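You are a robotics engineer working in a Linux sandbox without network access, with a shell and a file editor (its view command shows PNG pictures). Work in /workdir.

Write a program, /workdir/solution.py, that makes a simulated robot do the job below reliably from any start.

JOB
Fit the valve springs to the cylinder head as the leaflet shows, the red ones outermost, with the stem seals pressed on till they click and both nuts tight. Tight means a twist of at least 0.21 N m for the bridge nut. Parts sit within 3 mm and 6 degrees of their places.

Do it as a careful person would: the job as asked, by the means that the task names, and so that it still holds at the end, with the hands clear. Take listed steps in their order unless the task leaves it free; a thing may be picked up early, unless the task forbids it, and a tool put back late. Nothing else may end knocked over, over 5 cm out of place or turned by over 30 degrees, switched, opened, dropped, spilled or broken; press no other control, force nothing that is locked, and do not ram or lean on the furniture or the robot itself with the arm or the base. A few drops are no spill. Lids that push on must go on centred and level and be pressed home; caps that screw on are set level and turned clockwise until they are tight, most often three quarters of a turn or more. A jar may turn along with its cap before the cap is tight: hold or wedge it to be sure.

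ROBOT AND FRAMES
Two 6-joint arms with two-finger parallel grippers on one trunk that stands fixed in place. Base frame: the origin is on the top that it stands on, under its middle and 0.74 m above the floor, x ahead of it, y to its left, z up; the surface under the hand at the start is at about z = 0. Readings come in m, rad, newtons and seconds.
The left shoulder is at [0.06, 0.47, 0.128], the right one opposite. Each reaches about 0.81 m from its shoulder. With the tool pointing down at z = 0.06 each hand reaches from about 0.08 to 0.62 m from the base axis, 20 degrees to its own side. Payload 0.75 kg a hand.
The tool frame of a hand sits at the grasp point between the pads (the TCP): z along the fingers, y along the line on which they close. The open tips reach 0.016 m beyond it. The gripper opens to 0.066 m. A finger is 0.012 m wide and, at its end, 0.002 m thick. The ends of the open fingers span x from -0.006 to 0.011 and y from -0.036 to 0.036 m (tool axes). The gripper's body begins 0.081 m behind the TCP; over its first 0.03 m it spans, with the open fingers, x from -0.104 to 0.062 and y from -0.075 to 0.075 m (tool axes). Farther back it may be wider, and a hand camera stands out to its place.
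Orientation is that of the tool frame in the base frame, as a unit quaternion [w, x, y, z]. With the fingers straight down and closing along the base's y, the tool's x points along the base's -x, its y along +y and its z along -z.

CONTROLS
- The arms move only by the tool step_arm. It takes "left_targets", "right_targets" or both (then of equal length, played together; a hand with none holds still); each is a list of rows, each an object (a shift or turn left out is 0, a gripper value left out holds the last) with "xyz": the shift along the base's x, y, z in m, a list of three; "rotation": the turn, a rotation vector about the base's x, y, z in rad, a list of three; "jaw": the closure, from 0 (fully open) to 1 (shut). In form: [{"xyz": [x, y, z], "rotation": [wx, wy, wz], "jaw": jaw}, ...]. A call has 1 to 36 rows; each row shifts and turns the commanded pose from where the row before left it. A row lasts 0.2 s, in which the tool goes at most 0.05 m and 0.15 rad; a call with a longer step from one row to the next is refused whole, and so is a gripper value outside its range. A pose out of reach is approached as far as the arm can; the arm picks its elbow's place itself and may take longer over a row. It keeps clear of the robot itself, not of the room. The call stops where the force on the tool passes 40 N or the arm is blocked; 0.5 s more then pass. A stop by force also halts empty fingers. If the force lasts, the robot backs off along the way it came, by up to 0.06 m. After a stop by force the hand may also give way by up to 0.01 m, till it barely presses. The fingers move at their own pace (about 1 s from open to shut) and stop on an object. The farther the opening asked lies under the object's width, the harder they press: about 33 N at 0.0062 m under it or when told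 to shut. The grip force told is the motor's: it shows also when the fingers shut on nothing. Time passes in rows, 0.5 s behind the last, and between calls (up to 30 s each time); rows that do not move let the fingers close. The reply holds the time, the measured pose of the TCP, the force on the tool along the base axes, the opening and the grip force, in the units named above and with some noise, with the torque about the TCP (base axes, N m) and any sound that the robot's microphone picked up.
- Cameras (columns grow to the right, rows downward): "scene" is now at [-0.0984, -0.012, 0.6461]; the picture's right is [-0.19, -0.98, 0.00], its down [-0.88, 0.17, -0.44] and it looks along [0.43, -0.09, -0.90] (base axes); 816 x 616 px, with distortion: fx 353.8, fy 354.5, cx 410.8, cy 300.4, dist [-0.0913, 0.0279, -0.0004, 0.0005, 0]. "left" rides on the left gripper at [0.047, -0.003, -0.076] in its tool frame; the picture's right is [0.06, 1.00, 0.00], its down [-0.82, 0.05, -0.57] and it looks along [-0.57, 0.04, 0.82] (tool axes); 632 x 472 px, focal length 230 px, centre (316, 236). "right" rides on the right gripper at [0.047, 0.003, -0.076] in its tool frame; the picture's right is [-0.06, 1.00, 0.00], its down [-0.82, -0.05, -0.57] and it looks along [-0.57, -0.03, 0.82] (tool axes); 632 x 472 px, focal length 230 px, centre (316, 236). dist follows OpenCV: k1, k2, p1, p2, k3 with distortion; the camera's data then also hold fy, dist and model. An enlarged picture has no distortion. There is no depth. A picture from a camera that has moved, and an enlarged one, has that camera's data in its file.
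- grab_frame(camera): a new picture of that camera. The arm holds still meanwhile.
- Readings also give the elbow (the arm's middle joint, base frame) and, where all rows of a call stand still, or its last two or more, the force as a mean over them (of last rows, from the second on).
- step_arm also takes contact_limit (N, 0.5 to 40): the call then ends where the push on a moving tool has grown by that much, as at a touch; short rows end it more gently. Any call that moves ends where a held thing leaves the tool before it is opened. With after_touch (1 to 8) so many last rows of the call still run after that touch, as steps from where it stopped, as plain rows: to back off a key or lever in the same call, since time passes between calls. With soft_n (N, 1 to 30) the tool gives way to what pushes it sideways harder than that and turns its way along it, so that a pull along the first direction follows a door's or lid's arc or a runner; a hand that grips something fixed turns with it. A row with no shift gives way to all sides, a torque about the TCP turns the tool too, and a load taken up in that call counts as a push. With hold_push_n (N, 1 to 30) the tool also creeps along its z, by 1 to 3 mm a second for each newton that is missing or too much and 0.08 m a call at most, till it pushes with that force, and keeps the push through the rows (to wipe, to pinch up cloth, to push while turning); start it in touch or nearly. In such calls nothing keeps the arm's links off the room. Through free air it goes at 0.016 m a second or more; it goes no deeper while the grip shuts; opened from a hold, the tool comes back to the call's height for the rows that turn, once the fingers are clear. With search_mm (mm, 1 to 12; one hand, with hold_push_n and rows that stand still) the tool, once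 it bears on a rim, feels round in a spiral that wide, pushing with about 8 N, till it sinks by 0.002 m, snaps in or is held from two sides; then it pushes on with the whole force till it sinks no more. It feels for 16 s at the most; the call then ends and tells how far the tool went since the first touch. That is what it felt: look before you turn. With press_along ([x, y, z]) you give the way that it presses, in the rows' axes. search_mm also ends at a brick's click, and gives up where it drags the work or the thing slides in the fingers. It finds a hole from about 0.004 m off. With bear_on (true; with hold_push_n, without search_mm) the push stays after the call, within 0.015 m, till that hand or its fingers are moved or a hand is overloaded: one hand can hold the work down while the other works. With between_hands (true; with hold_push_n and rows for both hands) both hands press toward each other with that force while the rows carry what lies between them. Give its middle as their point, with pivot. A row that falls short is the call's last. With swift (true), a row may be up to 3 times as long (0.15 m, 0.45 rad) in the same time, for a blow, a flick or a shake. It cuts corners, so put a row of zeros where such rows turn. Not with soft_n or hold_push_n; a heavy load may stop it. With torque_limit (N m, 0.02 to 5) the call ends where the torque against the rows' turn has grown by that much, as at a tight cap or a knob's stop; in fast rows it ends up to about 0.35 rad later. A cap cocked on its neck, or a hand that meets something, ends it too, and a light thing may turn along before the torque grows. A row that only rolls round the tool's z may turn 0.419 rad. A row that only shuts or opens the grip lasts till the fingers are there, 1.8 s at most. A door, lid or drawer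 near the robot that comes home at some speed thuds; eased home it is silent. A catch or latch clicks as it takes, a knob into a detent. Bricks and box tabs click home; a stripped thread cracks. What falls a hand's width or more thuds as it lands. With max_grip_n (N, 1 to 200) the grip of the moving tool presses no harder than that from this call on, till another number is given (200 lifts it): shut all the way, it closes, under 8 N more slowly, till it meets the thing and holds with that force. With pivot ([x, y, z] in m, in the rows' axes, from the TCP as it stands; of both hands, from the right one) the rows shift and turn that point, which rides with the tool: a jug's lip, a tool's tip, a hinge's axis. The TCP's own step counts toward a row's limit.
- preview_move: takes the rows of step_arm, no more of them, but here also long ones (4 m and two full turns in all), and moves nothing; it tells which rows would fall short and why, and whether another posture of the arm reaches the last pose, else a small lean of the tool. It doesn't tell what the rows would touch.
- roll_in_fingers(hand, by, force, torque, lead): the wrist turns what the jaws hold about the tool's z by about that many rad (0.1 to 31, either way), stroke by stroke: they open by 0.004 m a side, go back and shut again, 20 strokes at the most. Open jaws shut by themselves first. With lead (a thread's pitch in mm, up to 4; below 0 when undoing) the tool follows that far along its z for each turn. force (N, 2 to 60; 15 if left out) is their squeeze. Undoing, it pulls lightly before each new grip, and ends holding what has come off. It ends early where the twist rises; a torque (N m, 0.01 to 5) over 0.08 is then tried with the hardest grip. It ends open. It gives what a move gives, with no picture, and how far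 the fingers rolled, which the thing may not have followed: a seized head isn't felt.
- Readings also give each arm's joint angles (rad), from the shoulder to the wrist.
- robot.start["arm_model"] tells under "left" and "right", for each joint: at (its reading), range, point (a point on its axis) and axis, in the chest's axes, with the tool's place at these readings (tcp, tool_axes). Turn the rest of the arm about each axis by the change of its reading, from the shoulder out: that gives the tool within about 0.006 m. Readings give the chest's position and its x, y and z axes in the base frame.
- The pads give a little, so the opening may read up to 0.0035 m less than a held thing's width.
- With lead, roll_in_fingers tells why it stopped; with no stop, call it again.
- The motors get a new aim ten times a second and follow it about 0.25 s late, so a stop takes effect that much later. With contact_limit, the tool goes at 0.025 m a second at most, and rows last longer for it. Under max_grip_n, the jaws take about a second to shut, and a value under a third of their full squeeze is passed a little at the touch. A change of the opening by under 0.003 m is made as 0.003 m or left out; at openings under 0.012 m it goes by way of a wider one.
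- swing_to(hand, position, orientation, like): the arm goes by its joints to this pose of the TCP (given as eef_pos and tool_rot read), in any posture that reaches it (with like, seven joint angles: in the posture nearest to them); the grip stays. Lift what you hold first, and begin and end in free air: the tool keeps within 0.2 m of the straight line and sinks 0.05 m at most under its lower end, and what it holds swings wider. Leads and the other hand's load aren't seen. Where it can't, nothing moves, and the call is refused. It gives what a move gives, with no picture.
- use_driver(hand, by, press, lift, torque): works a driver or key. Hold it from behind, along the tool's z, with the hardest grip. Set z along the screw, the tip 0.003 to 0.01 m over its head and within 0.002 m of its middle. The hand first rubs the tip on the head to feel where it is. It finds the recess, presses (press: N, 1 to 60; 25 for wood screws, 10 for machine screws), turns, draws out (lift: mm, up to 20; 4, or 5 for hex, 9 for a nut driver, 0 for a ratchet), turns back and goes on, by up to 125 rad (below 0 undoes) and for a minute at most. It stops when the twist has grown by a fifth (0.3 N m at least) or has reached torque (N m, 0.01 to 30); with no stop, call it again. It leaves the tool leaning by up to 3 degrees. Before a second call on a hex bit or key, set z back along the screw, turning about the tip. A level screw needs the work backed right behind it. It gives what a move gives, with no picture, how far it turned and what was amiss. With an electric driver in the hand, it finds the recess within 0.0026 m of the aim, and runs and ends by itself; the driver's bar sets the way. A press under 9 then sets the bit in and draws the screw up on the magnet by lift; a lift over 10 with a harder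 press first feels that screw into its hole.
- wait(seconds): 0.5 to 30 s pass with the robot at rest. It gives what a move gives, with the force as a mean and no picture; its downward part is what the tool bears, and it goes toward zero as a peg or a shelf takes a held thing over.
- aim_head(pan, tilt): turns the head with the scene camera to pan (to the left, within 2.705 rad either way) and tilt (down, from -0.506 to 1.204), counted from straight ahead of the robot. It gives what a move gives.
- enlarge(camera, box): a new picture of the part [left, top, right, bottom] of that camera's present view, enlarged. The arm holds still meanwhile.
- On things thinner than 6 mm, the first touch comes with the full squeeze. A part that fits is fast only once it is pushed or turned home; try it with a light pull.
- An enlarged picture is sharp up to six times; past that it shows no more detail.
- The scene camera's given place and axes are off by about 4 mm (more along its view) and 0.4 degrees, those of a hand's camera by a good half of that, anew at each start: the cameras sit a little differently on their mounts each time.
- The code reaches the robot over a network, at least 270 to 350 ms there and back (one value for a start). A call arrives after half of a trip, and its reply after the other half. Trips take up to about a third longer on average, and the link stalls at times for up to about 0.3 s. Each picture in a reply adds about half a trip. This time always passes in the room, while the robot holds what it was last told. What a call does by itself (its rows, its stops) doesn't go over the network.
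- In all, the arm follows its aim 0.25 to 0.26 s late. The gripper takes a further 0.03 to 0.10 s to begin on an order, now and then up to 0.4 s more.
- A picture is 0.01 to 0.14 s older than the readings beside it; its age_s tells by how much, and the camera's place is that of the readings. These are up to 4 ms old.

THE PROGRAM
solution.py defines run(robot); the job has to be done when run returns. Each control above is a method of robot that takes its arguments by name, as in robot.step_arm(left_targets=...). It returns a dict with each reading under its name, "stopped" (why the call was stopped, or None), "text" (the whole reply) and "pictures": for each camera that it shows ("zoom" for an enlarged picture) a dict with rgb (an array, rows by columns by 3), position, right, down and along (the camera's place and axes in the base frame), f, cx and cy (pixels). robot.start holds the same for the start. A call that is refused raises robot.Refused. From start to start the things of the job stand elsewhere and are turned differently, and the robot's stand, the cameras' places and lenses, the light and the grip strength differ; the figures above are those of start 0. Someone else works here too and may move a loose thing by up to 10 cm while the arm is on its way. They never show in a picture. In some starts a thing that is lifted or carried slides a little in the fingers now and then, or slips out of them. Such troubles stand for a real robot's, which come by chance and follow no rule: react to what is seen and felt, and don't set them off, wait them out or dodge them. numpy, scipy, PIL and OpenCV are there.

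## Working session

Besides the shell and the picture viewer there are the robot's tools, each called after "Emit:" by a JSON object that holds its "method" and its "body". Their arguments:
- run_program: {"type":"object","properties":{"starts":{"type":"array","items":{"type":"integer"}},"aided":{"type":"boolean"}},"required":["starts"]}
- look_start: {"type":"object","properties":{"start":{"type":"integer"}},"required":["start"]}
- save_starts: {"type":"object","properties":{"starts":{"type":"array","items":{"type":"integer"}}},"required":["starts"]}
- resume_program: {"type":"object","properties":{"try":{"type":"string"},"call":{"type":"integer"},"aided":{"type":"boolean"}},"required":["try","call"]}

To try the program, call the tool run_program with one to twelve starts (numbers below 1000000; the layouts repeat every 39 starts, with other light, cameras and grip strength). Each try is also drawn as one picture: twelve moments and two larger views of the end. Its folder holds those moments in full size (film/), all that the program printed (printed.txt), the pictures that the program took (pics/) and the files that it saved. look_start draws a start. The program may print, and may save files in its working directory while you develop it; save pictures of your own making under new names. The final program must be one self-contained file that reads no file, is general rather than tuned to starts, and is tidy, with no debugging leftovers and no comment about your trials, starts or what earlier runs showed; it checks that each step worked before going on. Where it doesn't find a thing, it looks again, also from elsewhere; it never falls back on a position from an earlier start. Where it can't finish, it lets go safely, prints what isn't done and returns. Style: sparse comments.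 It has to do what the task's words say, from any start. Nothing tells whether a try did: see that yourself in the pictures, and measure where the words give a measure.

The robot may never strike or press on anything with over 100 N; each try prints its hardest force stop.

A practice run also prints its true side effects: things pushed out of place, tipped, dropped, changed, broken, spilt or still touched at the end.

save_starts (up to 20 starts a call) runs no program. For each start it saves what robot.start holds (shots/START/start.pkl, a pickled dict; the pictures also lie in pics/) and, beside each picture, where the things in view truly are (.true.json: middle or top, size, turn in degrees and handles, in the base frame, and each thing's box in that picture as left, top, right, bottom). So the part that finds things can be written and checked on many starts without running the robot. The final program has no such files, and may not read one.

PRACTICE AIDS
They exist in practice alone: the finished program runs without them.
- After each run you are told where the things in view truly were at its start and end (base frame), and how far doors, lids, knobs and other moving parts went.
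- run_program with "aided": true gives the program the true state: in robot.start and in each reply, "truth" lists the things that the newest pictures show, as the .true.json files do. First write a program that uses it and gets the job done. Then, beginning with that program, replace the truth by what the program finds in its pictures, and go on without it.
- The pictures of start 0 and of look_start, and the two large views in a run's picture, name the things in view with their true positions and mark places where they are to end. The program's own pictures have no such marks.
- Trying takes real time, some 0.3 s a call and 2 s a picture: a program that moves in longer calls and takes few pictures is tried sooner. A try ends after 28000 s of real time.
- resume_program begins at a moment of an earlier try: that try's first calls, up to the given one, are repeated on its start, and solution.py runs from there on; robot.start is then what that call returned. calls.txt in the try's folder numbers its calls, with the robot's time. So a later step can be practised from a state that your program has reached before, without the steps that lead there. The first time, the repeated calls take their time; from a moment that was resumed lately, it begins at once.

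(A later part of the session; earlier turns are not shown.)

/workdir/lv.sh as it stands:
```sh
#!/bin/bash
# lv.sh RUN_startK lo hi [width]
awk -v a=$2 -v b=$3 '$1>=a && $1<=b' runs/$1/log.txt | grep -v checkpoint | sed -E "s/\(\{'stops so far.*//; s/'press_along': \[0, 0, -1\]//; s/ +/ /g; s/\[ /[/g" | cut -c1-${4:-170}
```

```bash
cd /workdir && cat src/g_bench.py src/f_plan.py
```

```text
# ---------------------------------------------------------------- keeping track of the table

def around(point, radius):
    return point + directions(20) * radius


def with_guesses(shot, part):
    return [part.pose] + [frame(rot, part.middle) for rot in part.kind.guesses(unit(part.middle - shot.eye))]


class Bench:
    """What is known of the table, and the ways of looking at it."""

    def __init__(self, robot):
        self.robot, self.chart = robot, Chart()
        self.arms = [Arm(robot, side, self.chart) for side in SHOULDER]
        self.loose, self.fitted, self.poor_views = [], [], []

    def seat(self, kind, y):
        return self.chart.place(HEAD) @ frame(pos=(0, y * MM, kind.seat))

    def parts(self):
        return self.loose + [Part(kind, self.seat(kind, y)) for kind, y in self.fitted]

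    def solids(self, but=None):
        return self.chart.solids() + [part.solid for part in self.parts() if part is not but]

    def nearest_arm(self, point):
        return min(self.arms, key=lambda arm: norm(point - SHOULDER[arm.side]))

    def park(self, arm):
        goal = frame(DOWN, SHOULDER[arm.side] + (0.19, 0, 0.17))
        if norm(twist(goal, arm.pose)[:3]) > 0.05:
            arm.travel(goal, self.solids())

    def travel(self, arm, goal, but=None):
        for other in self.arms:
            if other is not arm:
                self.park(other)
        arm.travel(goal, self.solids(but))
        if norm(twist(arm.drawn_in(goal), arm.pose)[:3]) > 0.03:
            arm.travel(goal, self.solids(but))

    def overlook(self, arm, point, height, aside=0.0):
        """Brings the hand's camera over a point, if there is room."""
        out = point - SHOULDER[arm.side]
        rot = about(UP, np.arctan2(out[1], out[0]) + aside) @ DOWN
        goal = arm.drawn_in(frame(rot, point + rot[:, 0] * 0.3 * height + UP * height))
        if arm.room(self.solids(), goal[None], OPEN)[0] < 0.012:
            return False
        self.travel(arm, goal)
        return True

    def overview(self, pan=0.0):
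        """The table as the head's camera shows it, with the fixtures entered in the chart."""
        for arm in self.arms:
            self.park(arm)
        self.robot.aim_head(pan=pan, tilt=0.95)
        lens = Shot.of(self.robot.grab_frame(camera="scene")["pictures"]["scene"])
        boxes = [lens.box(carry(lens.pose, [(a - 0.28, b - 0.21, 1), (a + 0.28, b + 0.21, 1)]))
                 for a, b in itertools.product((-0.74, -0.25, 0.25, 0.74), (-0.16, 0.25, 0.66))]
        view = from_above([Shot.of(self.robot.enlarge(camera="scene", box=box)["pictures"]["zoom"]) for box in boxes], 0.5 * MM)
        self.scene = view.pose
        for fixture, middle in ((HEAD, (0.28, 0)), (BOARDS[0], (0.3, 0.29)), (BOARDS[1], (0.3, -0.32)), (LEAFLET, (0.48, 0))):
            view.pose = self.scene_pose()
            merit, pose = locate(view, fixture, middle, 0.16)
            note("overview", fixture.name, "%.2f" % merit, pose[:2, 3], "%.1f" % (heading(pose) / DEG))  #dev
            moved = fixture not in self.chart.known or norm(twist(pose, self.chart.place(fixture))[:3]) > 0.012
            if merit > 0.3 and moved:
                self.chart.enter(fixture, pose)
                if fixture is not LEAFLET:
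                    seen = fit(view.scaled(0.7 * MM), fixture.shape, pose, (3, 2, 1.5, 1.5), spread(0.01, 0.008))
                    self.chart.learn(fixture, self.scene_pose, *seen)
        return view

    def scene_pose(self):
        return twisted(self.scene, self.chart["scene"])

    def search(self, view, kinds, spare=0):
        """Adds to the loose parts those of these kinds that a view from above shows and that are still missing."""
        coarse = view.scaled(1.2 * MM)
        coarse.clear = coarse.covered(standing((420 if spare else 280, 680, 0), 310).corners)
        for solid in ROOM[:-1] + [solid.at(self.chart.place(LEAFLET)) for solid in LEAFLET.solids]:
            coarse.hide(solid.corners)
        for solid in HEAD.solids[2 * (spare > 0):]:
            coarse.hide(solid.at(self.chart.place(HEAD)).corners)
        for part in self.parts():
            coarse.hide(part.hull, 4)
        for kind in kinds:
            if kind is RETAINER:
                for peg in BOARDS[0].solids[1:]:
                    coarse.hide(peg.at(self.chart.place(BOARDS[0])).corners)
            missing = kind.count - sum(part.kind is kind for part in self.parts())
            found = lying_about(view, coarse, kind, self.solids(), max(missing, 0) + spare)
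            for part in found: note("  found", part)  #dev
            self.loose = found + self.loose

    def views(self):
        """Views from above: the head's camera's, then the hands', beginning where the work was going on."""
        near = min(self.arms, key=lambda arm: arm.pose[2, 3]).pose[:3, 3]
        yield self.overview()
        spots = np.array(list(itertools.product((0, 0.14, 0.29, 0.43, 0.56), np.arange(-0.5, 0.51, 1 / 6), [0])))
        for spot in spots[norm(spots - near).argsort()]:
            arm = self.nearest_arm(spot)
            reached = 0.2 < norm(spot - SHOULDER[arm.side]) < 0.65 and ROOM[-2].gap(spot) > 0.1
            if reached and self.overlook(arm, spot, 0.13 + 0.04 * (abs(spot[1]) < 0.2)):
                arm.jaws(OPEN)
                yield from_above([arm.past_fingers(arm.look())], 0.6 * MM)
        yield from map(self.overview, (0.25, -0.25))

    def arm_for(self, part, seat):
        """Of the arms that reach the part, the one nearest to its seat."""
        arm = self.nearest_arm(seat[:3, 3])
        return arm if norm((part.middle - SHOULDER[arm.side])[:2]) < 0.54 else self.nearest_arm(part.middle)

    def find(self, kind, seat):
        """A loose part of this kind that was seen from close by, and the arm to take it with."""
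        views = None
        while True:
            for part in [part for part in self.loose if part.kind is kind]:
                arm = self.arm_for(part, seat)
                if part in self.loose and self.examine(arm, part):
                    return arm, part
                self.forget(part)
                if views is None:
                    break
            views = views or self.views()
            view = next(views, None)
            if view is None:
                raise Stuck(f"no {kind.name} is to be found")
            self.search(view, [kind], spare=1)

    def forget(self, part):
        self.loose = [other for other in self.loose if other is not part]

    def sight(self, arm, shot, fixture=HEAD):
        """Mends the chart, and the picture's place, by what the picture shows of a fixture."""
        view, place = arm.past_fingers(shot), self.chart.place(fixture)
        for part in self.parts() + ([arm.load] if arm.held else []):
            view.hide(part.hull, 2 * MM * shot.f / norm(part.middle - shot.eye))
        if fixture is not HEAD:
            view.hide(HEAD.solids[0].at(self.chart.place(HEAD)).corners)
        coarse, k = view.scaled(MM), shot.f * MM / shot.eye[2]
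        ray = unit(place[:3, 3] - shot.eye)
        wide = [twisted(place, np.r_[ray * depth * MM, ray * roll * DEG]) for depth in (-6, 0, 6) for roll in range(-8, 9, 2)]
        for poses, span in (([place], 7 if fixture is HEAD else 13), (wide, 32)):
            pose = sweep(coarse, fixture.shape, poses, span, 0.8)[0][1]
            pose, _ = fit(coarse, fixture.shape, pose, (4, 3, 3, 2), spread(0.01, 0.04))
            pose, information = fit(view, fixture.shape, pose, (2 * k, 1 + k, 2, 1.5), spread(0.01, 0.04))
            merit = agreement(view, fixture.shape, pose, 1.2 + 0.3 * k)
            trusted = len(poses) == 1 and norm(twist(pose, place)[:3]) < 0.006
            note("  sight", fixture.name, "%.2f" % merit, span, twist(pose, place) * np.repeat((1e3, 1 / DEG), 3))  #dev
            draw("sight", view, fixture.shape, pose)  #dev
            level = not arm.calibrated or angle(pose[:3, 2], UP) < 3 * DEG
            if level and merit > (0.3 if trusted else 0.42):
                self.chart.loosen(arm.side, fixture)
                self.chart.learn(fixture, lambda: arm.pose @ arm.mount, pose, information)
                shot.pose = arm.pose @ arm.mount
                return True
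            if fixture is not HEAD:
                break
        return False

    def calibrate(self, arm):
        """Finds the fingers, the cylinder head and the nearer board in the hand's pictures."""
        point, found, sighted = self.seat(SEAL, 40 * np.sign(SHOULDER[arm.side][1]))[:3, 3], False, 0
        for aside, height in ((0, 0.14), (0.7, 0.11), (-0.7, 0.12), (0.3, 0.18), (-0.3, 0.1)):
            if (not found or sighted < 3) and self.overlook(arm, point, height, aside):
                found = found or arm.find_fingers()
                sighted += self.sight(arm, arm.look())
        if not found or sighted < 3:
            raise Trouble(f"the {arm.side} hand's camera does not show the cylinder head")
        arm.calibrated = True
        for board in BOARDS:
            if board in self.chart.known and self.nearest_arm(self.chart.place(board)[:3, 3]) is arm:
                for aside, height in ((0, 0.15), (0.7, 0.11)):
                    if self.overlook(arm, self.chart.place(board)[:3, 3], height, aside):
                        self.sight(arm, arm.look(), board)
        note("  offsets", self.chart[arm.side] / DEG, self.chart[HEAD], self.chart["scene"] * 1e3)  #dev

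    def examine(self, arm, part):
        """Looks closely at a loose part and at those beside it, from elsewhere too if in doubt."""
        seen, eyes = [], [eye for eye, point in self.poor_views if norm(point - part.middle) < 0.02]
        arm.jaws(0.05)
        for _ in range(3):
            goal = next((goal for goal in viewpoints(arm, part, self.solids(part))
                         if all(norm((goal @ arm.mount)[:3, 3] - eye) > 0.06 for eye in eyes)), None)
            if goal is None:
                break
            self.travel(arm, goal)
            wide = arm.look()
            for fixture in self.chart.known:
                if fixture is not LEAFLET and norm(self.chart.place(fixture)[:3, 3] - part.middle) < 0.2:
                    self.sight(arm, wide, fixture)
            for other in self.loose:
                beside = other is not part and norm(other.middle - part.middle) < 0.06 + other.kind.size
                if beside and not seen and arm.blind(arm.pose[None], other.hull)[0] < 0.2:
                    self.recheck(arm.past_fingers(wide), other, [other.pose], 0.01, SURE)
            shot = arm.past_fingers(arm.look(around(part.middle, part.kind.size + 0.024)))
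            eyes.append(shot.eye)
            if not self.recheck(shot, part, with_guesses(shot, part), 0.022, 1.5 * LIKELY):
                self.poor_views.append((shot.eye, part.middle))
                if not seen:
                    break
            elif part.merit > SURE or any(part.kind.alike(part.pose, pose) and norm(pose[:3, 3] - part.middle) < 4 * MM for pose in seen):
                self.loose = [other for other in self.loose if other is part or norm(other.middle - part.middle) > 0.006]
                return True
            else:
                seen.append(part.pose)
        return False

    def recheck(self, shot, part, poses, span, least):
        keep("recheck", shot, part, poses, span, self.solids(part))  #dev
        seen = recognise(shot, part.kind, poses, span, self.solids(part), 8)
        note("  recheck", seen, "moved", (seen.middle - part.middle) * 1e3)  #dev
        draw("part", shot, part.kind.detail, seen.pose, 2)  #dev
        if seen.merit > least:
            part.pose, part.merit = seen.pose, seen.merit
        return seen.merit > least

    def check_load(self, arm):
        """Measures how the part sits in the fingers."""
        load, kind = arm.load, arm.held.kind
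        shot = arm.look(around(load.middle, kind.size + 0.008))
        shot = arm.past_fingers(shot) if isinstance(kind, Spring) else shot
        poses = [twisted(load.pose, np.r_[0 * UP, arm.pose[:3, 1] * a * DEG]) for a in sorted(range(-60, 61, 10), key=abs)]
        if self.recheck(shot, load, poses, 0.008, LIKELY):
            held = Part(kind, inv(arm.pose) @ load.pose)
            if abs(held.middle[1]) < 2.5 * MM and (load.merit > SURE or norm(held.middle - arm.held.middle) < 3 * MM):
                arm.held = held
        note("  held", arm.held.middle * 1e3, arm.held.pose[:3, 2], "width %.1f" % (arm.width * 1e3))  #dev


# ---------------------------------------------------------------- choosing grips and places

REGRASP = 3.0
SPINS = frame(about(UP, np.arange(0, 360, 15) * DEG))
OVER = frame(about(EX, np.pi))


def held_at(rot, point, across, back):
    """The pose in the tool of a part turned so, whose given point lies that far back from the tips (mm)."""
    return frame(rot, np.array([across * MM, 0, TIP - back * MM]) - rot @ point)


def centred(kind, held):
    """The pose in the tool that the closing jaws give a part."""
    axis = held[:3, 0 if kind is BRIDGE else 2]
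    square = axis * (EY if abs(axis[1]) > 0.7 else 1 - EY)
    return frame(shortest_turn(axis, square) @ held[:3, :3], held[:3, 3] * (1 - EY))


def padded(points):
    """The share of these points of the tool that lie well on the pads."""
    x, back = points[:, 0] / MM, (TIP - points[:, 2]) / MM
    inside = np.min([back, 22 - back, x + 1.5 + 0.36 * back, 8.5 + 0.19 * back - x], axis=0)
    return (inside / 1.5).clip(0, 1).mean()


@cache
def grips(kind):
    """Ways to hold a part: its poses in the tool, the jaws' widths and what speaks against each."""
    found = []
    if kind is BRIDGE:
        for lean, along, back in itertools.product(range(-30, 31, 10), (-20, -10, 0, 10, 20), (0, 1.5, 3)):
            rot = DOWN @ about(EY, lean * DEG) @ about(UP, np.pi / 2)
            found.append((held_at(rot, EY * along * MM, 3.5, back), 34 * MM, abs(along) / 40 + (3 - back) / 4))
    else:
        low, high = kind.band
        line = np.linspace(low, high, 40)[:, None] * UP
        middles = [(low + high) / 2] + [end for end in (low + 7 * MM, high - 7 * MM) if kind.either_way]
        for lean, z, across, back in itertools.product(np.arange(-180, 180, 7.5), middles, (1, 3.5, 6), (1, 2.5, 4, 6, 8.5)):
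            pose = held_at(DOWN @ about(EY, lean * DEG), UP * z, across, back)
            touch = padded(carry(pose, line)) * (high - low)
            if touch > 1.4 * MM:
                flaw = 1.5 * (1 - min(touch / min(high - low, 9 * MM), 1)) ** 2 + 0.1 / back
                found.append((pose, 2 * kind.radius, flaw + abs(across - 3.5) / 15))
        for side, across, back in itertools.product((-1, 1), (1, 3.5, 6), (-3, 0, 3)):
            found.append((held_at(about(EX, side * np.pi / 2), 0 * UP, across, back), 2 * kind.top, 1 - back / 10 + abs(across - 3.5) / 15))
    return tuple(np.array(column) for column in zip(*found))


def likenesses(kind):
    """The turns that leave a part looking the same."""
    spins = SPINS[::12] if kind is BRIDGE else SPINS
    return np.r_[spins, spins @ OVER] if kind.either_way else spins


def trouble(arm, tools, width, solids, rise=0.015):
    """What speaks against each of these poses of the tool: lean, posture, past failures, little room, a blocked view."""
    lean = np.arccos((-tools[:, 2, 2]).clip(-1, 1))
    cost = np.where(lean < 57 * DEG, (lean / (60 * DEG)) ** 2, np.inf)
    ok = np.isfinite(cost)
    if arm and ok.any():
        cost[ok] += np.maximum(arm.strain(tools[ok]), arm.strain(shifted(tools[ok], UP * rise)))
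        for failed in arm.shunned:
            alike = abs(tools[:, :3, 1] @ failed[:3, 1]) * (tools[:, :3, 2] @ failed[:3, 2])
            cost += (9 * alike - 7.2).clip(0) * (norm(tools[:, :3, 3] - failed[:3, 3]) < 0.03)
    for measure, wanted, least in ((lambda poses: clearance([], poses, fingers(width, (0,))), 2, -0.8),
                                   (lambda poses: clearance(solids, poses, fingers(width)), 3.5, -1.4),
                                   (lambda poses: body_clearance(solids, poses), 12, 2),
                                   (lambda poses: clearance(solids, poses, SIGHT).clip(4 * MM), 10, 0)):
        ok = np.isfinite(cost)
        if ok.any():
            room = measure(tools[ok]) / MM
            cost[ok] += np.where(room > least, 2 * (1 - room / wanted).clip(0) ** 2, np.inf)
    return cost


def best_turns(arm, parts, held, widths, solids, rise=0.015):
    """For each way of holding, the least trouble over these poses of the part, and that pose of the tool."""
    tools = parts[None] @ inv(held)[:, None]
    costs = np.zeros(tools.shape[:2])
    for width in set(widths):
        rows = widths == width
        costs[rows] = trouble(arm, tools[rows].reshape(-1, 4, 4), width + 5 * MM, solids, rise).reshape(-1, len(parts))
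    if arm:
        ok = np.isfinite(costs)
        costs[ok] += 0.08 * abs(backward(arm.side, tools[ok])[:, 5]) ** 2
    return costs.min(1), tools[np.arange(len(tools)), costs.argmin(1)]


def fitting(arm, kind, held, widths, seat, solids):
    """The trouble of fitting a part so held straight into its seat, and the tool's pose there."""
    return best_turns(arm, seat @ likenesses(kind), held, widths, solids, kind.entry - kind.seat + 8 * MM)


def resting(kind, tilt, yaws, spot):
    """Poses of a part that rests on the table with its axis at this angle from upright."""
    rot = about(EY, tilt * DEG)
    spins = SPINS if 0 < tilt < 180 else SPINS[:1]
    poses = frame(about(UP, yaws), np.r_[spot, -(kind.hull @ rot[2]).min()])[:, None] @ frame(rot) @ spins
    return poses.reshape(-1, 4, 4)


def squared(part):
    """The part's pose with its y level, so that some of its turns hold the jaws level."""
    if part.kind is BRIDGE:
        return part.pose
    axis = part.pose[:3, 2]
    tilt = angle(axis, UP)
    nearest = round(tilt / (np.pi / 2)) * np.pi / 2
    tilt = nearest if abs(tilt - nearest) < 6 * DEG else tilt
    return frame(about(UP, np.arctan2(axis[1], axis[0]) * (np.sin(tilt) > 0.01)) @ about(EY, tilt), part.middle)


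def choose_grip(arm, part, seat, solids, reluctance):
    """The trouble, the tool's pose and the jaws' width of the grip that gets the part furthest."""
    kind = part.kind
    held, widths, flaws = grips(kind)
    costs, tools = best_turns(arm, squared(part) @ likenesses(kind), held, widths, solids)
    costs += flaws
    leans = np.round(held[:, [0, 2], 2] @ (1, 1j) + held[:, 1, 2] * 3, 2)
    few = np.concatenate([rows[costs[rows].argsort()[:4]] for rows in (np.flatnonzero(leans == lean) for lean in set(leans))])
    few = few[np.isfinite(costs[few])]
    if not len(few):
        return np.inf, None, None
    onward = [fitting(arm, kind, held[few], widths[few], seat, solids)[0]]
    for tilt, regrasps in kind.rests.items():
        rests = resting(kind, tilt, np.zeros(1), (0, 0))
        rests = np.r_[rests, rests @ OVER] if kind.either_way else rests
        onward.append(best_turns(None, rests, held[few], widths[few], [])[0] + REGRASP * regrasps + reluctance)
    total = costs[few] + np.min(onward, axis=0)
    best = few[total.argmin()]
    note("  grip", kind.name, "tilt %.0f" % (angle(part.pose[:3, 2], UP) / DEG), "lean %.0f" % (angle(tools[best, :3, 2], -UP) / DEG), held[best, :3, 3] * 1000, "cost %.1f" % costs[best], np.array(onward)[:, total.argmin()].round(1))  #dev
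    return total.min(), tools[best], widths[best]


def choose_rest(arm, heir, solids):
    """Where to set the held part down, so that the heir can then get it furthest; gives the tool's pose."""
    held, kind = arm.held, arm.held.kind
    spots = np.array(list(itertools.product(np.arange(0.07, 0.4, 0.02), np.arange(-0.4, 0.41, 0.02), [0.01])))
    room = np.min([solid.gap(spots) for solid in solids], axis=0) - kind.size
    away = np.array([norm((spots - SHOULDER[a.side])[:, :2]) for a in (arm, heir)])
    spots = spots[(room.clip(None, 0.07) - 0.3 * abs(away - 0.35).max(0)).argsort()[::-1][:24:2]]
    yaws, options = np.arange(0, 360, 30) * DEG, [(np.inf, None)]
    for (tilt, regrasps), spot in itertools.product(kind.rests.items(), spots):
        if min(cost for cost, _ in options) < REGRASP * regrasps:
            break
        poses = resting(kind, tilt, yaws, spot[:2]).reshape(len(yaws), -1, 4, 4)
        leans = [0] if tilt < 90 else [-45, 45] if tilt == 90 else [-135, 135]
        tools = poses[:, ::12, None] @ inv(np.array([held_at(DOWN @ about(EY, lean * DEG), 0 * UP, 3.5, 0) for lean in leans]))
        tools = tools if tilt >= 90 else resting(kind, 0, yaws, spot[:2]) @ frame(DOWN, UP * TIP)
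        later = trouble(heir, tools.reshape(-1, 4, 4), 2 * kind.radius + 0.01, solids).reshape(len(yaws), -1).min(1)
        later = later if tilt == 90 or kind is BRIDGE else later.min()
        tools = (np.concatenate([poses, poses @ OVER], 1) if kind.either_way else poses) @ inv(held.pose)
        tools = tools[np.arange(len(yaws)), tools[:, :, 2, 2].argmin(1)]
        costs = trouble(arm, tools, arm.width + 0.01, solids) + later + REGRASP * regrasps
        costs += 0.08 * backward(arm.side, tools)[:, 5] ** 2
        costs[clearance(solids, shifted(tools @ held.pose, UP * 0.008), kind.hull) < 0.007] = np.inf
        options.append((costs.min(), tools[costs.argmin()]))
    cost, tool = min(options, key=lambda option: option[0])
    note("  rest cost %.1f" % cost, tool is not None and (Part(kind, tool @ held.pose), "lean %.0f" % (angle(tool[:3, 2], -UP) / DEG)))  #dev
    return tool


def viewpoints(arm, part, solids):
    """Poses from which the hand's camera sees the part well, the best first."""
    poses = np.array([frame(rot, part.middle - rot @ (across, 0, back))
                      for back, across in ((0.06, -0.03), (0.085, -0.035), (0.09, 0.03), (0.12, -0.03), (0.17, 0))
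                      for lean in ((0, 0, 0), (0, 0.4, 0), (0, -0.4, 0))
                      for rot in about(UP, np.arange(0, 360, 20) * DEG) @ turn(lean) @ DOWN])
    cost = arm.strain(poses) + 10 * norm(poses[:, :3, 3] - part.middle) + 4 * (1 + poses[:, 2, 2])
    cost += 0.15 * backward(arm.side, poses)[:, 5] ** 2
    cost[arm.room(solids, poses, OPEN) < 0.012] = np.inf
    poses, cost = poses[np.isfinite(cost)], cost[np.isfinite(cost)]
    if len(poses):
        cost += 4 * (hidden(part, (poses @ arm.mount)[:, :3, 3], solids) + arm.blind(poses, part.hull))
    return poses[cost.argsort()]


def hidden(part, eyes, solids):
    """For each eye, the share of the part that the solids hide."""
    points = part.middle + 0.7 * (part.hull[::len(part.hull) // 12] - part.middle)
    rays = points[None, :, None] + unit(eyes[:, None] - points)[:, :, None] * np.linspace(0.006, 0.11, 22)[:, None]
    near = [solid for solid in solids if solid.gap(part.middle) < 0.12]
    return (gap_to(near, rays).min(-1) < 0).mean(1)
```

```bash
cd /workdir && for k in 3 13 16 17 21 29 30 31; do echo "== $k"; grep -E "TROUBLE|force stop|blocked|REFUSED" runs/023_start$k/log.txt | cut -c1-130; done
```

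```text
== 3
== 13
 643  1165 TROUBLE the cylinder head is not where it was
== 16
 508   916 TROUBLE the cylinder head is not where it was
 626  1210 TROUBLE a nut does not sit right
 637  1234 TROUBLE a nut does not sit right
 648  1260 TROUBLE a nut does not sit right
 659  1284 TROUBLE a nut does not sit right
 670  1309 TROUBLE a nut does not sit right
 681  1334 TROUBLE a nut does not sit right
 692  1359 TROUBLE a nut does not sit right
 703  1383 TROUBLE a nut does not sit right
 714  1408 TROUBLE a nut does not sit right
 725  1433 TROUBLE a nut does not sit right
== 17
 444   788 TROUBLE the right arm was stopped: stopped in row 18 (right hand): the force on the tool passed its limit at 40 N (the 
 449   796 TROUBLE the right arm was stopped: stopped in row 6 (right hand): the force on the tool passed its limit at 55 N (the r
 454   805 TROUBLE the right arm was stopped: stopped in row 7 (right hand): the force on the tool passed its limit at 58 N (the r
 458   811 TROUBLE the right arm was stopped: stopped in row 6 (right hand): the force on the tool passed its limit at 61 N (the r
 462   818 TROUBLE the right arm was stopped: stopped in row 6 (right hand): the force on the tool passed its limit at 65 N (the r
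 466   824 TROUBLE the right arm was stopped: stopped in row 6 (right hand): the force on the tool passed its limit at 63 N (the r
 471   832 TROUBLE the right arm was stopped: stopped in row 6 (right hand): the force on the tool passed its limit at 53 N (the r
 475   839 TROUBLE the right arm was stopped: stopped in row 6 (right hand): the force on the tool passed its limit at 62 N (the r
 479   844 TROUBLE the right arm was stopped: stopped in row 6 (right hand): the force on the tool passed its limit at 54 N (the r
 483   850 TROUBLE the right arm was stopped: stopped in row 6 (right hand): the force on the tool passed its limit at 62 N (the r
== 21
 136   262 TROUBLE the left hand met something
 552   936 TROUBLE the cylinder head is not where it was
== 29
  47    86 TROUBLE a seal is no longer where it was
 516   857 TROUBLE the cylinder head is not where it was
 654  1220 TROUBLE a nut does not sit right
 669  1251 TROUBLE a nut does not sit right
== 30
 562   987 TROUBLE the cylinder head is not where it was
 583  1015 TROUBLE the cylinder head is not where it was
 601  1040 TROUBLE the cylinder head is not where it was
 619  1065 TROUBLE the cylinder head is not where it was
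== 31
```

```bash
cd /workdir && ./lv.sh 023_start16 495 660 190
```

```text
 508 916 overview head 0.35 [0.33 -0.05] 0.2
 508 916 overview spring board 0.67 [0.34 0.24] 0.2
 508 916 overview retainer board 0.56 [0.36 -0.36] -5.1
 508 916 overview leaflet 0.76 [0.52 0.02] -3.4
 508 916 TROUBLE the cylinder head is not where it was
 509 928 > step l 1 [0. 0. 0.] 0.390909090909091 pos [243.1 465. 297.8] F [0.6 -0.5 0.2] w 40.1 
 509 928 ##### advance nut 113 attempt 1
 509 928 fitting cost 1.1 right lean 53
 510 936 > step r 34 [80.7 527.9 -121.9] pos [319.8 52.9 169.7] F [-0.9 -7.3 -2. ] w 28.2 
 511 936 sight head 0.64 7 [-0.34 1.59 -0.87 -0.25 -1.31 0.23]
 512 936 recheck nut 0.35 [331.1 63.9 164.4] t1 moved [-0.34 0.14 -0.22]
 512 936 held [4. -0.03 13.91] [0.8 0. -0.61] width 28.2
 513 939 > step r 3 [0.2 -1.3 0.5] pos [320.5 53.8 162. ] F [3. 8.6 0.7] w 28.2 
 514 939 sight head 0.61 7 [-0.2 0.48 -0.76 -0.36 -1.39 0. ]
 515 939 recheck nut 0.34 [331.9 64.9 156.3] t0 moved [0.01 -0.01 -0.17]
 515 939 held [3.93 -0.03 14.1 ] [0.79 -0. -0.61] width 28.2
 516 942 > step r 2 [1.3 -0.2 -2.9] pos [319.7 54.9 160.3] F [2.3 8.4 0.3] w 28.2 
 517 944 > step r 2 [2.4 0.1 -13.2] pos [319.4 55. 158.9] F [-0.6 1.5 0.4] w 28.2 
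 518 945 > step r 2 [0.9 -1.3 12.5] pos [319.4 54.8 158.7] F [-0.5 0.8 -1.7] w 28.2 
 519 946 > step r 2 [0.6 0.2 -3.3] pos [320.4 55.6 158.4] F [1.2 5.7 0.9] w 28.2 
 520 947 > step r 2 [-1.7 1.7 0.8] pos [320.4 54.3 158.6] F [-0.3 -4.1 -1. ] w 28.2 
 521 950 > step r 6 [-0.2 -0.1 -19.9] pos [320.7 54.9 152.6] F [-1.3 -0.5 3.1] w 28.2 
 522 952 > step r 8 [0. 0. 0.] {'hold_push_n': 3.0, } pos [320.6 54.9 152.4] F [-1.2 -1.3 5.4] w 28.2 
 523 952 sight head 0.58 7 [-0.3 0.29 -1.25 -0.43 -2.62 -0.13]
 524 952 recheck nut 0.34 [332.3 65.4 147.3] t0 moved [-0. 0.06 -0.02]
 524 952 held [3.96 -0.01 14.04] [0.79 -0. -0.61] width 28.2
 524 952 over seat [1.35 1.05 12.76] tilt 0.3
 525 957 > step r 10 [0. 0. 0.] {'hold_push_n': 5.5, } pos [320.4 54.8 152.2] F [-1.7 2. 7.3] w 28.2 
 526 958 > step r 4 [0. 0. 0.] {'hold_push_n': 2.0, } pos [320.2 54.6 151.7] F [-1.6 -3.1 2.7] w 28.2 
 527 958 sight head 0.58 7 [-0.67 0.49 -1.67 -0.46 -3.44 -0.19]
 527 958 sight head 0.58 32 [-0.67 0.49 -1.67 -0.46 -3.44 -0.19]
 528 958 recheck nut 0.34 [331.7 65.3 146.8] t0 moved [-0.03 -0. 0.02]
 528 958 held [3.96 -0.02 14. ] [0.8 -0. -0.61] width 28.2
 528 958 over seat [0.76 0.87 12.29] tilt 0.4
 529 963 > step r 9 [0. 0. 0.] {'hold_push_n': 7.5, } pos [319.5 54.3 146.6] F [-2.5 -2.6 6.3] w 28.2 
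 530 964 > step r 4 [0. 0. 0.] {'hold_push_n': 2.0, } pos [319.5 54.3 146.5] F [-2.3 -3.1 4. ] w 28.2 
 531 964 sight head 0.59 7 [-0.73 -0.07 -1. -0.68 -2.23 -0.34]
 532 964 recheck nut 0.33 [331.0 64.4 141.3] t1 moved [-0.1 -0. 0.06]
 532 964 held [3.95 -0. 13.88] [0.8 -0. -0.6] width 28.2
 532 964 over seat [0.08 0.01 6.85] tilt 0.5
 533 968 > step r 1 [0. 0. 0.] 0.390909090909091 pos [319.4 54.1 146.5] F [-1. -3.9 -0.8] w 40.1 
 534 971 > step r 8 [-1. 0.5 38.2] pos [318.8 56. 178.4] F [-2.6 -7.8 -1.3] w 40.1 
 535 971 sight head 0.61 7 [-0.04 0.77 -0.27 0.36 -0.71 0.28]
 536 971 TRUTH bridge nut [0.325, 0.063, 0.142] tilt 0
 536 971 recheck nut 0.44 [330.9 64.5 141.4] t1 moved [-0.04 0.15 -0.55]
 536 971 over seat [-0.04 0.15 6.95] tilt 0.8
 536 971 ##### advance nut -113 attempt 0
 537 974 > step r 1 [0. 0. 0.] 0.24242424242424243 pos [318.9 55.1 181.8] F [-1.9 -10.4 -2.1] w 50.2 
 538 982 > step r 35 [-2.7 -498.7 -102.6] pos [317.4 -442.2 86.7] F [3.7 1.1 0.7] w 50.2 
 539 982 sight retainer board 0.37 13 [-0.32 0.84 1.01 0.23 0.12 0.04]
 540 982 recheck nut 0.40 [354.8 -438.1 21.8] t1 moved [0.03 0.19 0.19]
 540 982 over seat [22.61 -276.58 -112.68] tilt 0.6
 540 982 grip nut tilt 1 lean 0 [3.5 0. 12.3] cost 0.1 [0. 3. inf inf]
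 541 985 > step r 1 [0. 0. 0.] 0.36363636363636376 pos [317.2 -442.4 86.6] F [3.1 0.2 -0.7] w 42.2 
 542 988 > step r 12 [30.7 3.8 -39.5] pos [348.5 -438.9 50.6] F [-0.6 0. 1.7] w 42.2 
 543 988 recheck nut 0.41 [355.7 -438.7 21.9] t1 moved [0.92 -0.6 0.05]
 544 991 > step r 3 [1.2 -0.9 -15.8] {'contact_limit': 18} pos [349.9 -439.2 35.4] F [0. 1. 2.2] w 42.2 
 544 991 miss [-0.3 -0.29 -0.76 -0.29 -2.32 -1.01]
 545 992 > step r 1 [0. 0. 0.] 1.0 pos [350.1 -439.2 34.7] F [2.8 1.4 7.6] w 28.4 
 545 992 closed 28.4 force [2.8 1.4 7.6]
 546 994 > step r 7 [5.7 1.3 37.6] pos [349.1 -440. 62.5] F [0. 0.6 -2.8] w 28.4 
 547 994 recheck nut 0.31 [354.9 -440.4 49.8] t1 moved [0.18 -0.76 0.18]
 547 994 held [4.4 0.03 12.27] [-0. -0.02 -1. ] width 28.4
 547 994 fitting cost 0.0 right lean 1
 548 999 > step r 15 [-22.7 274.6 113.7] pos [334. -167.5 182.3] F [-0.9 -1.8 0.3] w 28.4 
 549 999 sight head 0.66 7 [0.01 -2.61 1.28 0.1 1.57 -0.1 ]
 550 999 recheck nut 0.29 [336.4 -161.6 168.9] t0 moved [-0.1 0.01 -0.22]
 550 999 held [4.37 0.03 12.38] [-0. -0.02 -1. ] width 28.4
 551 1003 > step r 3 [-5.4 -2.6 -14.5] pos [329.9 -168.1 164.7] F [2.6 3.2 0.4] w 28.4 
 552 1003 sight head 0.71 7 [0.13 -1.24 1.46 0.24 2.29 0.02]
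 553 1003 recheck nut 0.32 [332.2 -162.1 151.3] t1 moved [-0.03 -0.11 0.09]
 553 1003 held [4.4 -0.09 12.29] [-0. -0. -1.] width 28.4
 554 1006 > step r 2 [5.1 0. -0. ] pos [329.7 -168.9 164.4] F [-3.2 -3.3 -1.8] w 28.4 
 555 1007 > step r 2 [0.4 0.3 2.2] pos [329.7 -168.9 166.2] F [-4.3 -3.2 -1.5] w 28.4 
 556 1008 > step r 2 [1.1 1. 0.1] pos [330.7 -167.2 166.9] F [-3.4 -2.8 -2.5] w 28.4 
 557 1010 > step r 2 [-3.2 -4.1 -1.1] pos [329.9 -168.1 165.4] F [3.2 3.6 0.9] w 28.4 
 558 1012 > step r 6 [0.7 1.3 -12.7] pos [330.2 -167.2 157.6] F [-0.4 1.7 0.8] w 28.4 
 559 1014 > step r 8 [0. 0. 0.] {'hold_push_n': 3.0, } pos [329.9 -167.3 154.6] F [-1.5 0.8 0.3] w 28.3 
 560 1014 sight head 0.64 7 [0.25 -0.84 0.49 0.25 0.85 0.02]
 561 1014 recheck nut 0.26 [332.5 -161.0 141.5] t0 moved [0.02 -0.04 -0.04]
 561 1014 held [4.47 -0.06 12.32] [-0.01 0.01 -1. ] width 28.3
 561 1014 over seat [0.09 0.54 7.02] tilt 0.3
 562 1017 > step r 1 [0. 0. 0.] 0.3893939393939394 pos [329.6 -168.1 155. ] F [-2.1 -0.7 -0.1] w 40.3 
 563 1020 > step r 8 [0.4 -0. 47.4] pos [330.6 -168.1 191.2] F [0.2 0.4 -2.7] w 40.3 
 564 1020 sight head 0.58 7 [0.13 -0.3 2.2 0.42 2.5 0.09]
 565 1020 TRUTH bridge nut [0.325, -0.163, 0.142] tilt 0
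 565 1020 recheck nut 0.32 [332.4 -160.9 141.5] t1 moved [-0.04 0.62 -0.48]
 565 1020 over seat [-0.04 0.62 7.02] tilt 0.9
 565 1020 ##### run_down 113 0.001 attempt 0
 566 1023 > step l 1 [0. 0. 0.] 0.33333333333333337 pos [243.4 465.1 297.8] F [-0.1 -0.4 0.9] w 44.2 
 567 1027 > step r 15 [-93. -304.9 93.7] pos [241.6 -471.6 299.3] F [1.5 0.4 2.3] w 40.3 
 568 1032 > step l 19 [82.4 -399.6 -108.2] pos [326.8 68.6 183.8] F [-1.6 3.4 -1.4] w 44.2 
 569 1032 sight head 0.72 7 [1.08 -1.46 1.72 -0.27 0.38 -0.02]
 570 1032 TRUTH bridge nut [0.325, 0.063, 0.142] tilt 0
 570 1032 recheck nut 0.35 [331.4 63.9 142.2] t1 moved [0.31 -0.6 3.67]
 570 1032 over seat [0.31 -0.6 7.67] tilt 0.7
 570 1032 over seat [0.31 -0.6 7.67] tilt 0.7
 571 1035 > step l 5 [1.7 4.1 -22.3] pos [326.2 68.6 154.3] F [3.4 -5.4 0.6] w 44.2 
 572 1036 > step l 2 [0.5 -0.6 0.5] pos [326.2 68.5 154.4] F [2.4 -3.1 -0.5] w 44.2 
 573 1038 > step l 2 [0.7 -2.7 2.1] pos [327. 66.9 154.5] F [0.8 -1.5 -1.5] w 44.2 
 574 1039 > step l 1 [0. 0. 0.] 1.0 pos [327.2 66.5 154.7] F [1.7 -2.6 0.8] w 28.5 
 575 1048 > step l 36 [-0.8 -0.7 -7.7] {'torque_limit': 0.22} pos [327.7 66.8 154.3] F [0.2 -1.7 1.4] w 28.3 
 576 1049 > step l 1 [0. -0. -0.] {'torque_limit': 0.22} pos [327.7 66.6 154.2] F [0.1 -1.5 0.1] w 28.3 
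 576 1049 stroke 0.22 None q6 2.59 [0.03, -0.02, 0.05] None nut in tool [-0.58 0.34 12.45]
 577 1050 > step l 1 [0. 0. 0.] 0.33333333333333337 pos [328.4 66.2 154.2] F [2. -4.2 1.1] w 44.3 
 578 1058 > step l 36 [1. -2.2 0.3] pos [328.2 63.1 152.5] F [1.3 -2.3 0.6] w 44.3 
 579 1058 TRUTH bridge nut [0.325, 0.063, 0.141] tilt 0
 579 1058 recheck nut 0.31 [331.7 64.0 141.3] t1 moved [0.61 -0.48 0.19]
 579 1058 over seat [0.61 -0.48 6.85] tilt 0.5
 579 1058 over seat [0.61 -0.48 6.85] tilt 0.5
 580 1060 > step l 2 [-0.4 4.5 1.6] pos [327.1 66.3 151.1] F [2.9 -4.9 -0.6] w 44.3 
 581 1062 > step l 2 [-0. -1.9 6.4] pos [326.4 67.3 152.7] F [0.8 0.2 -2.5] w 44.3 
 582 1063 > step l 2 [-1.1 2. -3.6] pos [328. 67.8 154.1] F [3.1 -4.6 0.6] w 44.3 
 583 1064 > step l 1 [0. 0. 0.] 1.0 pos [326.9 68.1 154.3] F [4.5 -5.8 1.1] w 28.4 
 584 1072 > step l 36 [0.3 -0.4 -5.6] {'torque_limit': 0.22} pos [326.2 67.3 153.3] F [1. -2.5 1.2] w 28.2 
 584 1072 stroke 0.22 None q6 2.59 [-0.03, 0.03, 0.08] None nut in tool [1.33 0.21 12.37]
 585 1074 > step l 1 [0. 0. 0.] 0.33333333333333337 pos [326.8 67.1 151.8] F [3.7 -3.8 -0.4] w 44.2 
 586 1082 > step l 36 [0.2 -2.4 -0.8] pos [326.9 65. 150.2] F [3.1 -4.5 1.1] w 44.2 
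 587 1082 TRUTH bridge nut [0.325, 0.063, 0.14] tilt 0
 587 1082 recheck nut 0.31 [331.6 64.1 140.4] t0 moved [0.48 -0.39 0.04]
 587 1082 over seat [0.48 -0.39 5.88] tilt 0.3
 587 1082 over seat [0.48 -0.39 5.88] tilt 0.3
 588 1084 > step l 2 [0.9 3.9 3. ] pos [327. 67.4 150.8] F [4.7 -5.7 1.3] w 44.2 
 589 1085 > step l 2 [-1.1 -3.3 6. ] pos [327.7 68.4 154. ] F [0.2 -1.1 -1.4] w 44.2 
 590 1087 > step l 1 [0. 0. 0.] 1.0 pos [326.9 68.4 154.7] F [1.1 -1.2 0. ] w 28.9 
 591 1095 > step l 36 [0. 2. -9.3] {'torque_limit': 0.22} pos [325.7 67.6 153.6] F [1.5 -2.8 2.2] w 28.9 
 591 1095 stroke 0.22 None q6 2.59 [-0.14, 0.02, 0.08] None nut in tool [1.76 0.3 13.64]
 592 1096 > step l 1 [0. 0. 0.] 0.33333333333333337 pos [326. 67.1 153.2] F [1.9 -3.7 1.4] w 43.9 
 593 1105 > step l 36 [-0.1 -2.7 1.3] pos [326.9 64.3 153.8] F [1.9 -4.6 1.8] w 43.9 
 594 1105 TRUTH bridge nut [0.325, 0.063, 0.139] tilt 0
 594 1105 recheck nut 0.28 [331.7 63.9 139.4] t0 moved [0.61 -0.6 0.05]
 594 1105 over seat [0.61 -0.6 4.91] tilt 0.4
 594 1105 over seat [0.61 -0.6 4.91] tilt 0.4
 595 1107 > step l 2 [1.6 3.3 0.2] pos [328.2 66.5 149.8] F [4. -7.1 0.8] w 43.9 
 596 1108 > step l 2 [-3.1 -1. 1.4] pos [327.9 68.3 150.8] F [5. -5.5 1.3] w 43.9 
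 597 1110 > step l 1 [0. 0. 0.] 1.0 pos [326.9 68.6 150.8] F [2.6 -1.7 0.2] w 28.9 
 598 1118 > step l 36 [1.2 0.4 -6.4] {'torque_limit': 0.22} pos [325.7 67.7 150.2] F [1.2 -2.9 2.4] w 28.9 
 598 1118 stroke 0.22 None q6 2.59 [0.05, -0.08, 0.08] None nut in tool [2.03 0.47 11.15]
 599 1119 > step l 1 [0. 0. 0.] 0.33333333333333337 pos [326.1 67.2 149.7] F [2.4 -4.4 0.9] w 43.9 
 600 1127 > step l 36 [0. -2.8 -0.6] pos [326.7 64.7 147. ] F [2.9 -4.3 1.6] w 43.9 
 601 1127 TRUTH bridge nut [0.325, 0.063, 0.138] tilt 0
 601 1127 recheck nut 0.31 [331.5 63.7 138.9] t1 moved [0.42 -0.75 0.52]
 601 1127 over seat [0.42 -0.75 4.41] tilt 0.7
 601 1127 over seat [0.42 -0.75 4.41] tilt 0.7
 602 1129 > step l 2 [1.4 4.9 3.7] pos [326.6 67.4 148.4] F [4.5 -5.8 0.3] w 43.9 
 603 1131 > step l 2 [0.4 -3.4 6.5] pos [326.7 67. 150.7] F [0. -0.3 -2.5] w 43.9 
 604 1132 > step l 1 [0. 0. 0.] 1.0 pos [326.9 67. 151.9] F [1.8 -2.7 0.3] w 28.3 
 605 1140 > step l 36 [-1.4 0.9 -9.5] {'torque_limit': 0.22} pos [327.2 67. 150.9] F [4. -5.2 3. ] w 28.2 
 605 1140 stroke 0.22 None q6 2.59 [0.24, -0.12, 0.04] None nut in tool [0.17 0.56 12.41]
 606 1142 > step l 1 [0. 0. 0.] 0.33333333333333337 pos [326.4 66.8 150.4] F [2.6 -4.4 0.4] w 44.2 
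 607 1150 > step l 36 [-0.6 -1.4 2.6] pos [325.4 66.2 153. ] F [0.8 0.6 -0.4] w 44.2 
 608 1150 TRUTH bridge nut [0.325, 0.063, 0.137] tilt 0
 608 1150 recheck nut 0.31 [331.6 64.1 137.5] t0 moved [0.53 -0.41 -0.35]
 608 1150 over seat [0.53 -0.41 3.04] tilt 0.4
 608 1150 over seat [0.53 -0.41 3.04] tilt 0.4
 609 1152 > step l 2 [2.7 3.8 1.6] pos [327.1 67.2 150.5] F [3.8 -6.9 0.3] w 44.2 
 610 1153 > step l 1 [0. 0. 0.] 1.0 pos [326.8 68.4 150.3] F [1.1 -3.6 0.4] w 28.5 
 611 1161 > step l 36 [-1.7 -1.4 -5.9] {'torque_limit': 0.22} pos [326.1 67.5 149.3] F [1.7 -3. 1.2] w 28.4 
 612 1162 > step l 1 [0. -0. -0.] {'torque_limit': 0.22} pos [326.1 67.6 149.3] F [1.7 -4.6 0.5] w 28.4 
 612 1162 stroke 0.22 None q6 2.59 [0.08, -0.1, 0.08] None nut in tool [1.43 0.34 12.16]
 613 1164 > step l 1 [0. 0. 0.] 0.33333333333333337 pos [326.3 67.3 148.6] F [1.6 -5.3 0.8] w 44.4 
 614 1172 > step l 36 [0.1 -2.3 1. ] pos [326.5 65.6 148.4] F [0.5 -2.1 -0.7] w 44.4 
 615 1172 TRUTH bridge nut [0.325, 0.063, 0.136] tilt 0
 615 1172 recheck nut 0.29 [331.5 64.1 136.5] t0 moved [0.4 -0.32 -0.06]
 615 1172 over seat [0.4 -0.32 1.96] tilt 0.3
 615 1172 over seat [0.4 -0.32 1.96] tilt 0.3
 616 1174 > step l 2 [2. 3.6 2.3] pos [327.6 67.6 147.8] F [3.2 -5.6 0.5] w 44.4 
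 617 1176 > step l 1 [0. 0. 0.] 1.0 pos [326.9 68. 147.7] F [1.4 -4.9 0. ] w 28.9 
 618 1187 > step l 36 [-1.7 -2. -6.4] {'torque_limit': 0.1} pos [326.5 67.3 146.9] F [2.9 -5.7 4.6] w 28.9 
 618 1187 stroke 0.1 None q6 2.32 [0.23, 0.04, 0.03] None nut in tool [0.78 0.43 10.79]
 619 1188 > step l 1 [0. 0. 0.] 0.33333333333333337 pos [326.9 66.8 146.5] F [2.1 -4.3 1.4] w 43.9 
 620 1190 > step l 8 [0.7 -3.2 30.8] pos [328. 66.5 178.5] F [-1.3 4.1 -2.5] w 43.9 
 620 1190 ##### run_down -113 -0.003 attempt 0
 621 1192 > step r 1 [0. 0. 0.] 0.33333333333333337 pos [239.1 -473. 298.7] F [-0.7 0.2 -0.1] w 44.3 
 622 1200 > step l 36 [-84.8 401.4 108.1] pos [245.3 464.8 295.4] F [2.6 -0.6 2.3] w 43.9 
 623 1208 > step r 36 [89.8 300.6 -107.2] pos [329.5 -176.5 186.8] F [-1.8 -4.1 -2. ] w 44.3 
 624 1210 > step r 2 [-0.8 2.5 -1.3] pos [328. -173.8 186. ] F [-3.5 -3.9 -1.8] w 44.3 
 625 1210 sight head 0.56 7 [0.76 1.77 -3.79 -0.02 5.76 -0.01]
 625 1210 sight head 0.50 32 [0.76 -4.77 -3.51 -0.02 5.31 -0.01]
 626 1210 TRUTH bridge nut [0.325, -0.163, 0.142] tilt 0
 626 1210 recheck nut 0.37 [333.2 -159.0 141.5] t0 moved [0.73 2.52 2.99]
 626 1210 over seat [0.73 2.52 6.99] tilt 0.3
 626 1210 TROUBLE a nut does not sit right
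 627 1212 > step l 1 [0. 0. 0.] 0.2742424242424243 pos [244.1 465.4 295.1] F [2.7 -0.2 2.7] w 47.9 
 628 1214 > step r 1 [0. 0. 0.] 0.2681818181818183 pos [328.4 -173. 186.2] F [-1.1 -0.1 -0.4] w 48.3 
 629 1216 > step r 5 [-0.8 -2.3 37.8] pos [328. -173.4 214.9] F [-0.7 -0.2 -2.6] w 48.3 
 629 1216 ##### run_down -113 -0.003 attempt 1
 629 1216 ##### advance nut -113 attempt 0
 630 1217 > step r 1 [0. 0. 0.] 0.24242424242424243 pos [328.3 -173.1 216. ] F [0. -0.1 -3.2] w 48.3 
 631 1224 > step r 30 [-23.8 -16.1 -18.5] pos [306.5 -188.6 203.2] F [3. 2.8 0.8] w 48.3 
 632 1224 sight head 0.55 7 [0.26 0.99 -1.61 -0.79 -0.64 -0.44]
 633 1224 recheck nut 0.34 [332.0 -161.3 141.7] t1 moved [-1.12 -2.33 0.24]
 633 1224 over seat [-0.36 0.19 7.23] tilt 0.7
 634 1227 > step r 1 [0. 0. 0.] 0.33333333333333337 pos [306.1 -188.2 203.4] F [4.2 3.5 1. ] w 44.3 
 635 1234 > step r 30 [25.6 19.7 -19.6] pos [327.2 -170. 185.6] F [-3.9 -4. -2.8] w 44.3 
 636 1234 sight head 0.57 7 [0.86 1.62 -3.61 -0.04 5.59 0.01]
 636 1234 sight head 0.50 32 [0.89 -4.14 -3.6 -0.05 5.54 0.04]
 637 1234 TRUTH bridge nut [0.325, -0.163, 0.142] tilt 0
 637 1234 recheck nut 0.36 [333.2 -158.9 141.5] t0 moved [0.8 2.59 3.05]
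 637 1234 over seat [0.8 2.59 7.05] tilt 0.1
 637 1234 TROUBLE a nut does not sit right
 638 1238 > step l 1 [0. 0. 0.] 0.21363636363636362 pos [243.2 465.4 294.3] F [0.4 0.8 0.1] w 51.9 
 639 1239 > step r 1 [0. 0. 0.] 0.2681818181818183 pos [327.9 -169.8 185.9] F [0.7 1.5 0.5] w 48.3 
 640 1241 > step r 5 [-2.7 -0.9 38. ] pos [327.5 -170.4 214.9] F [0.5 0.4 -3.3] w 48.3 
 640 1241 ##### run_down -113 -0.003 attempt 2
 640 1241 ##### advance nut -113 attempt 0
 641 1242 > step r 1 [0. 0. 0.] 0.24242424242424243 pos [327.9 -170. 216.5] F [-1.2 -1.1 -1.8] w 48.3 
 642 1249 > step r 30 [-23. -18.9 -18.7] pos [306. -186.7 203.4] F [3.2 5. 1.9] w 48.3 
 643 1249 sight head 0.59 7 [-0.17 -1.73 2.16 -0.64 2.28 -0.32]
 644 1249 recheck nut 0.25 [332.3 -160.6 141.7] t0 moved [-0.89 -1.69 0.12]
 644 1249 over seat [-0.16 0.88 7.16] tilt 0.3
 645 1253 > step r 1 [0. 0. 0.] 0.33333333333333337 pos [305.5 -187.4 203.5] F [2.6 3.4 0. ] w 44.3 
 646 1260 > step r 30 [25.4 18. -19.8] pos [327. -171.8 185.9] F [-2.6 -3.5 -1.1] w 44.3 
 647 1260 sight head 0.50 7 [1.07 -4.27 -3.89 0.11 6.05 0.06]
 647 1260 sight head 0.50 32 [1.08 -4.28 -3.93 0.11 6.15 0.06]
 648 1260 TRUTH bridge nut [0.325, -0.163, 0.142] tilt 0
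 648 1260 recheck nut 0.36 [333.5 -158.8 141.4] t0 moved [1.02 2.73 2.93]
 648 1260 over seat [1.02 2.73 6.93] tilt 0.5
 648 1260 TROUBLE a nut does not sit right
 649 1262 > step l 1 [0. 0. 0.] 0.15303030303030296 pos [243. 465.4 294.2] F [0. -0.3 -0.5] w 55.9 
 650 1264 > step r 1 [0. 0. 0.] 0.2681818181818183 pos [327.9 -171.4 186.2] F [-2.2 -2.6 -0.1] w 48.3 
 651 1266 > step r 5 [-2.1 -1.1 37.9] pos [327.4 -171.3 214.7] F [0.2 0.6 -2.5] w 48.3 
 651 1266 ##### run_down -113 -0.003 attempt 3
 651 1266 ##### advance nut -113 attempt 0
 652 1267 > step r 1 [0. 0. 0.] 0.24242424242424243 pos [327.4 -171.3 215.1] F [-0.2 -0.3 -1.6] w 48.3 
 653 1274 > step r 30 [-23.2 -17.8 -18.5] pos [307.1 -188.6 203.8] F [2.9 4.1 0.3] w 48.3 
 654 1274 sight head 0.53 7 [0.24 -1.12 0.25 -0.76 0.87 -0.34]
 655 1274 recheck nut 0.36 [332.3 -160.3 141.5] t0 moved [-1.18 -1.52 0.07]
 655 1274 over seat [-0.16 1.2 7. ] tilt 0.4
 656 1277 > step r 1 [0. 0. 0.] 0.33333333333333337 pos [306.7 -188.9 203.6] F [4.6 2.4 1.2] w 44.3 
 657 1284 > step r 30 [24.7 19.4 -20.2] pos [326.9 -171.6 185. ] F [-4.6 -4.3 -2.1] w 44.3 
 658 1284 sight head 0.50 7 [0.94 -3.73 -2.89 0.13 4.78 0.11]
 658 1284 sight head 0.50 32 [0.95 -3.74 -2.91 0.14 4.82 0.11]
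 659 1284 TRUTH bridge nut [0.325, -0.163, 0.142] tilt 0
 659 1284 recheck nut 0.37 [333.5 -158.5 141.6] t0 moved [0.98 2.95 3.06]
 659 1284 over seat [0.98 2.95 7.06] tilt 0.5
 659 1284 TROUBLE a nut does not sit right
 660 1287 > step l 1 [0. 0. 0.] 0.09242424242424252 pos [243.3 465.4 294.8] F [-1.6 0.5 -0.4] w 60.0 
```

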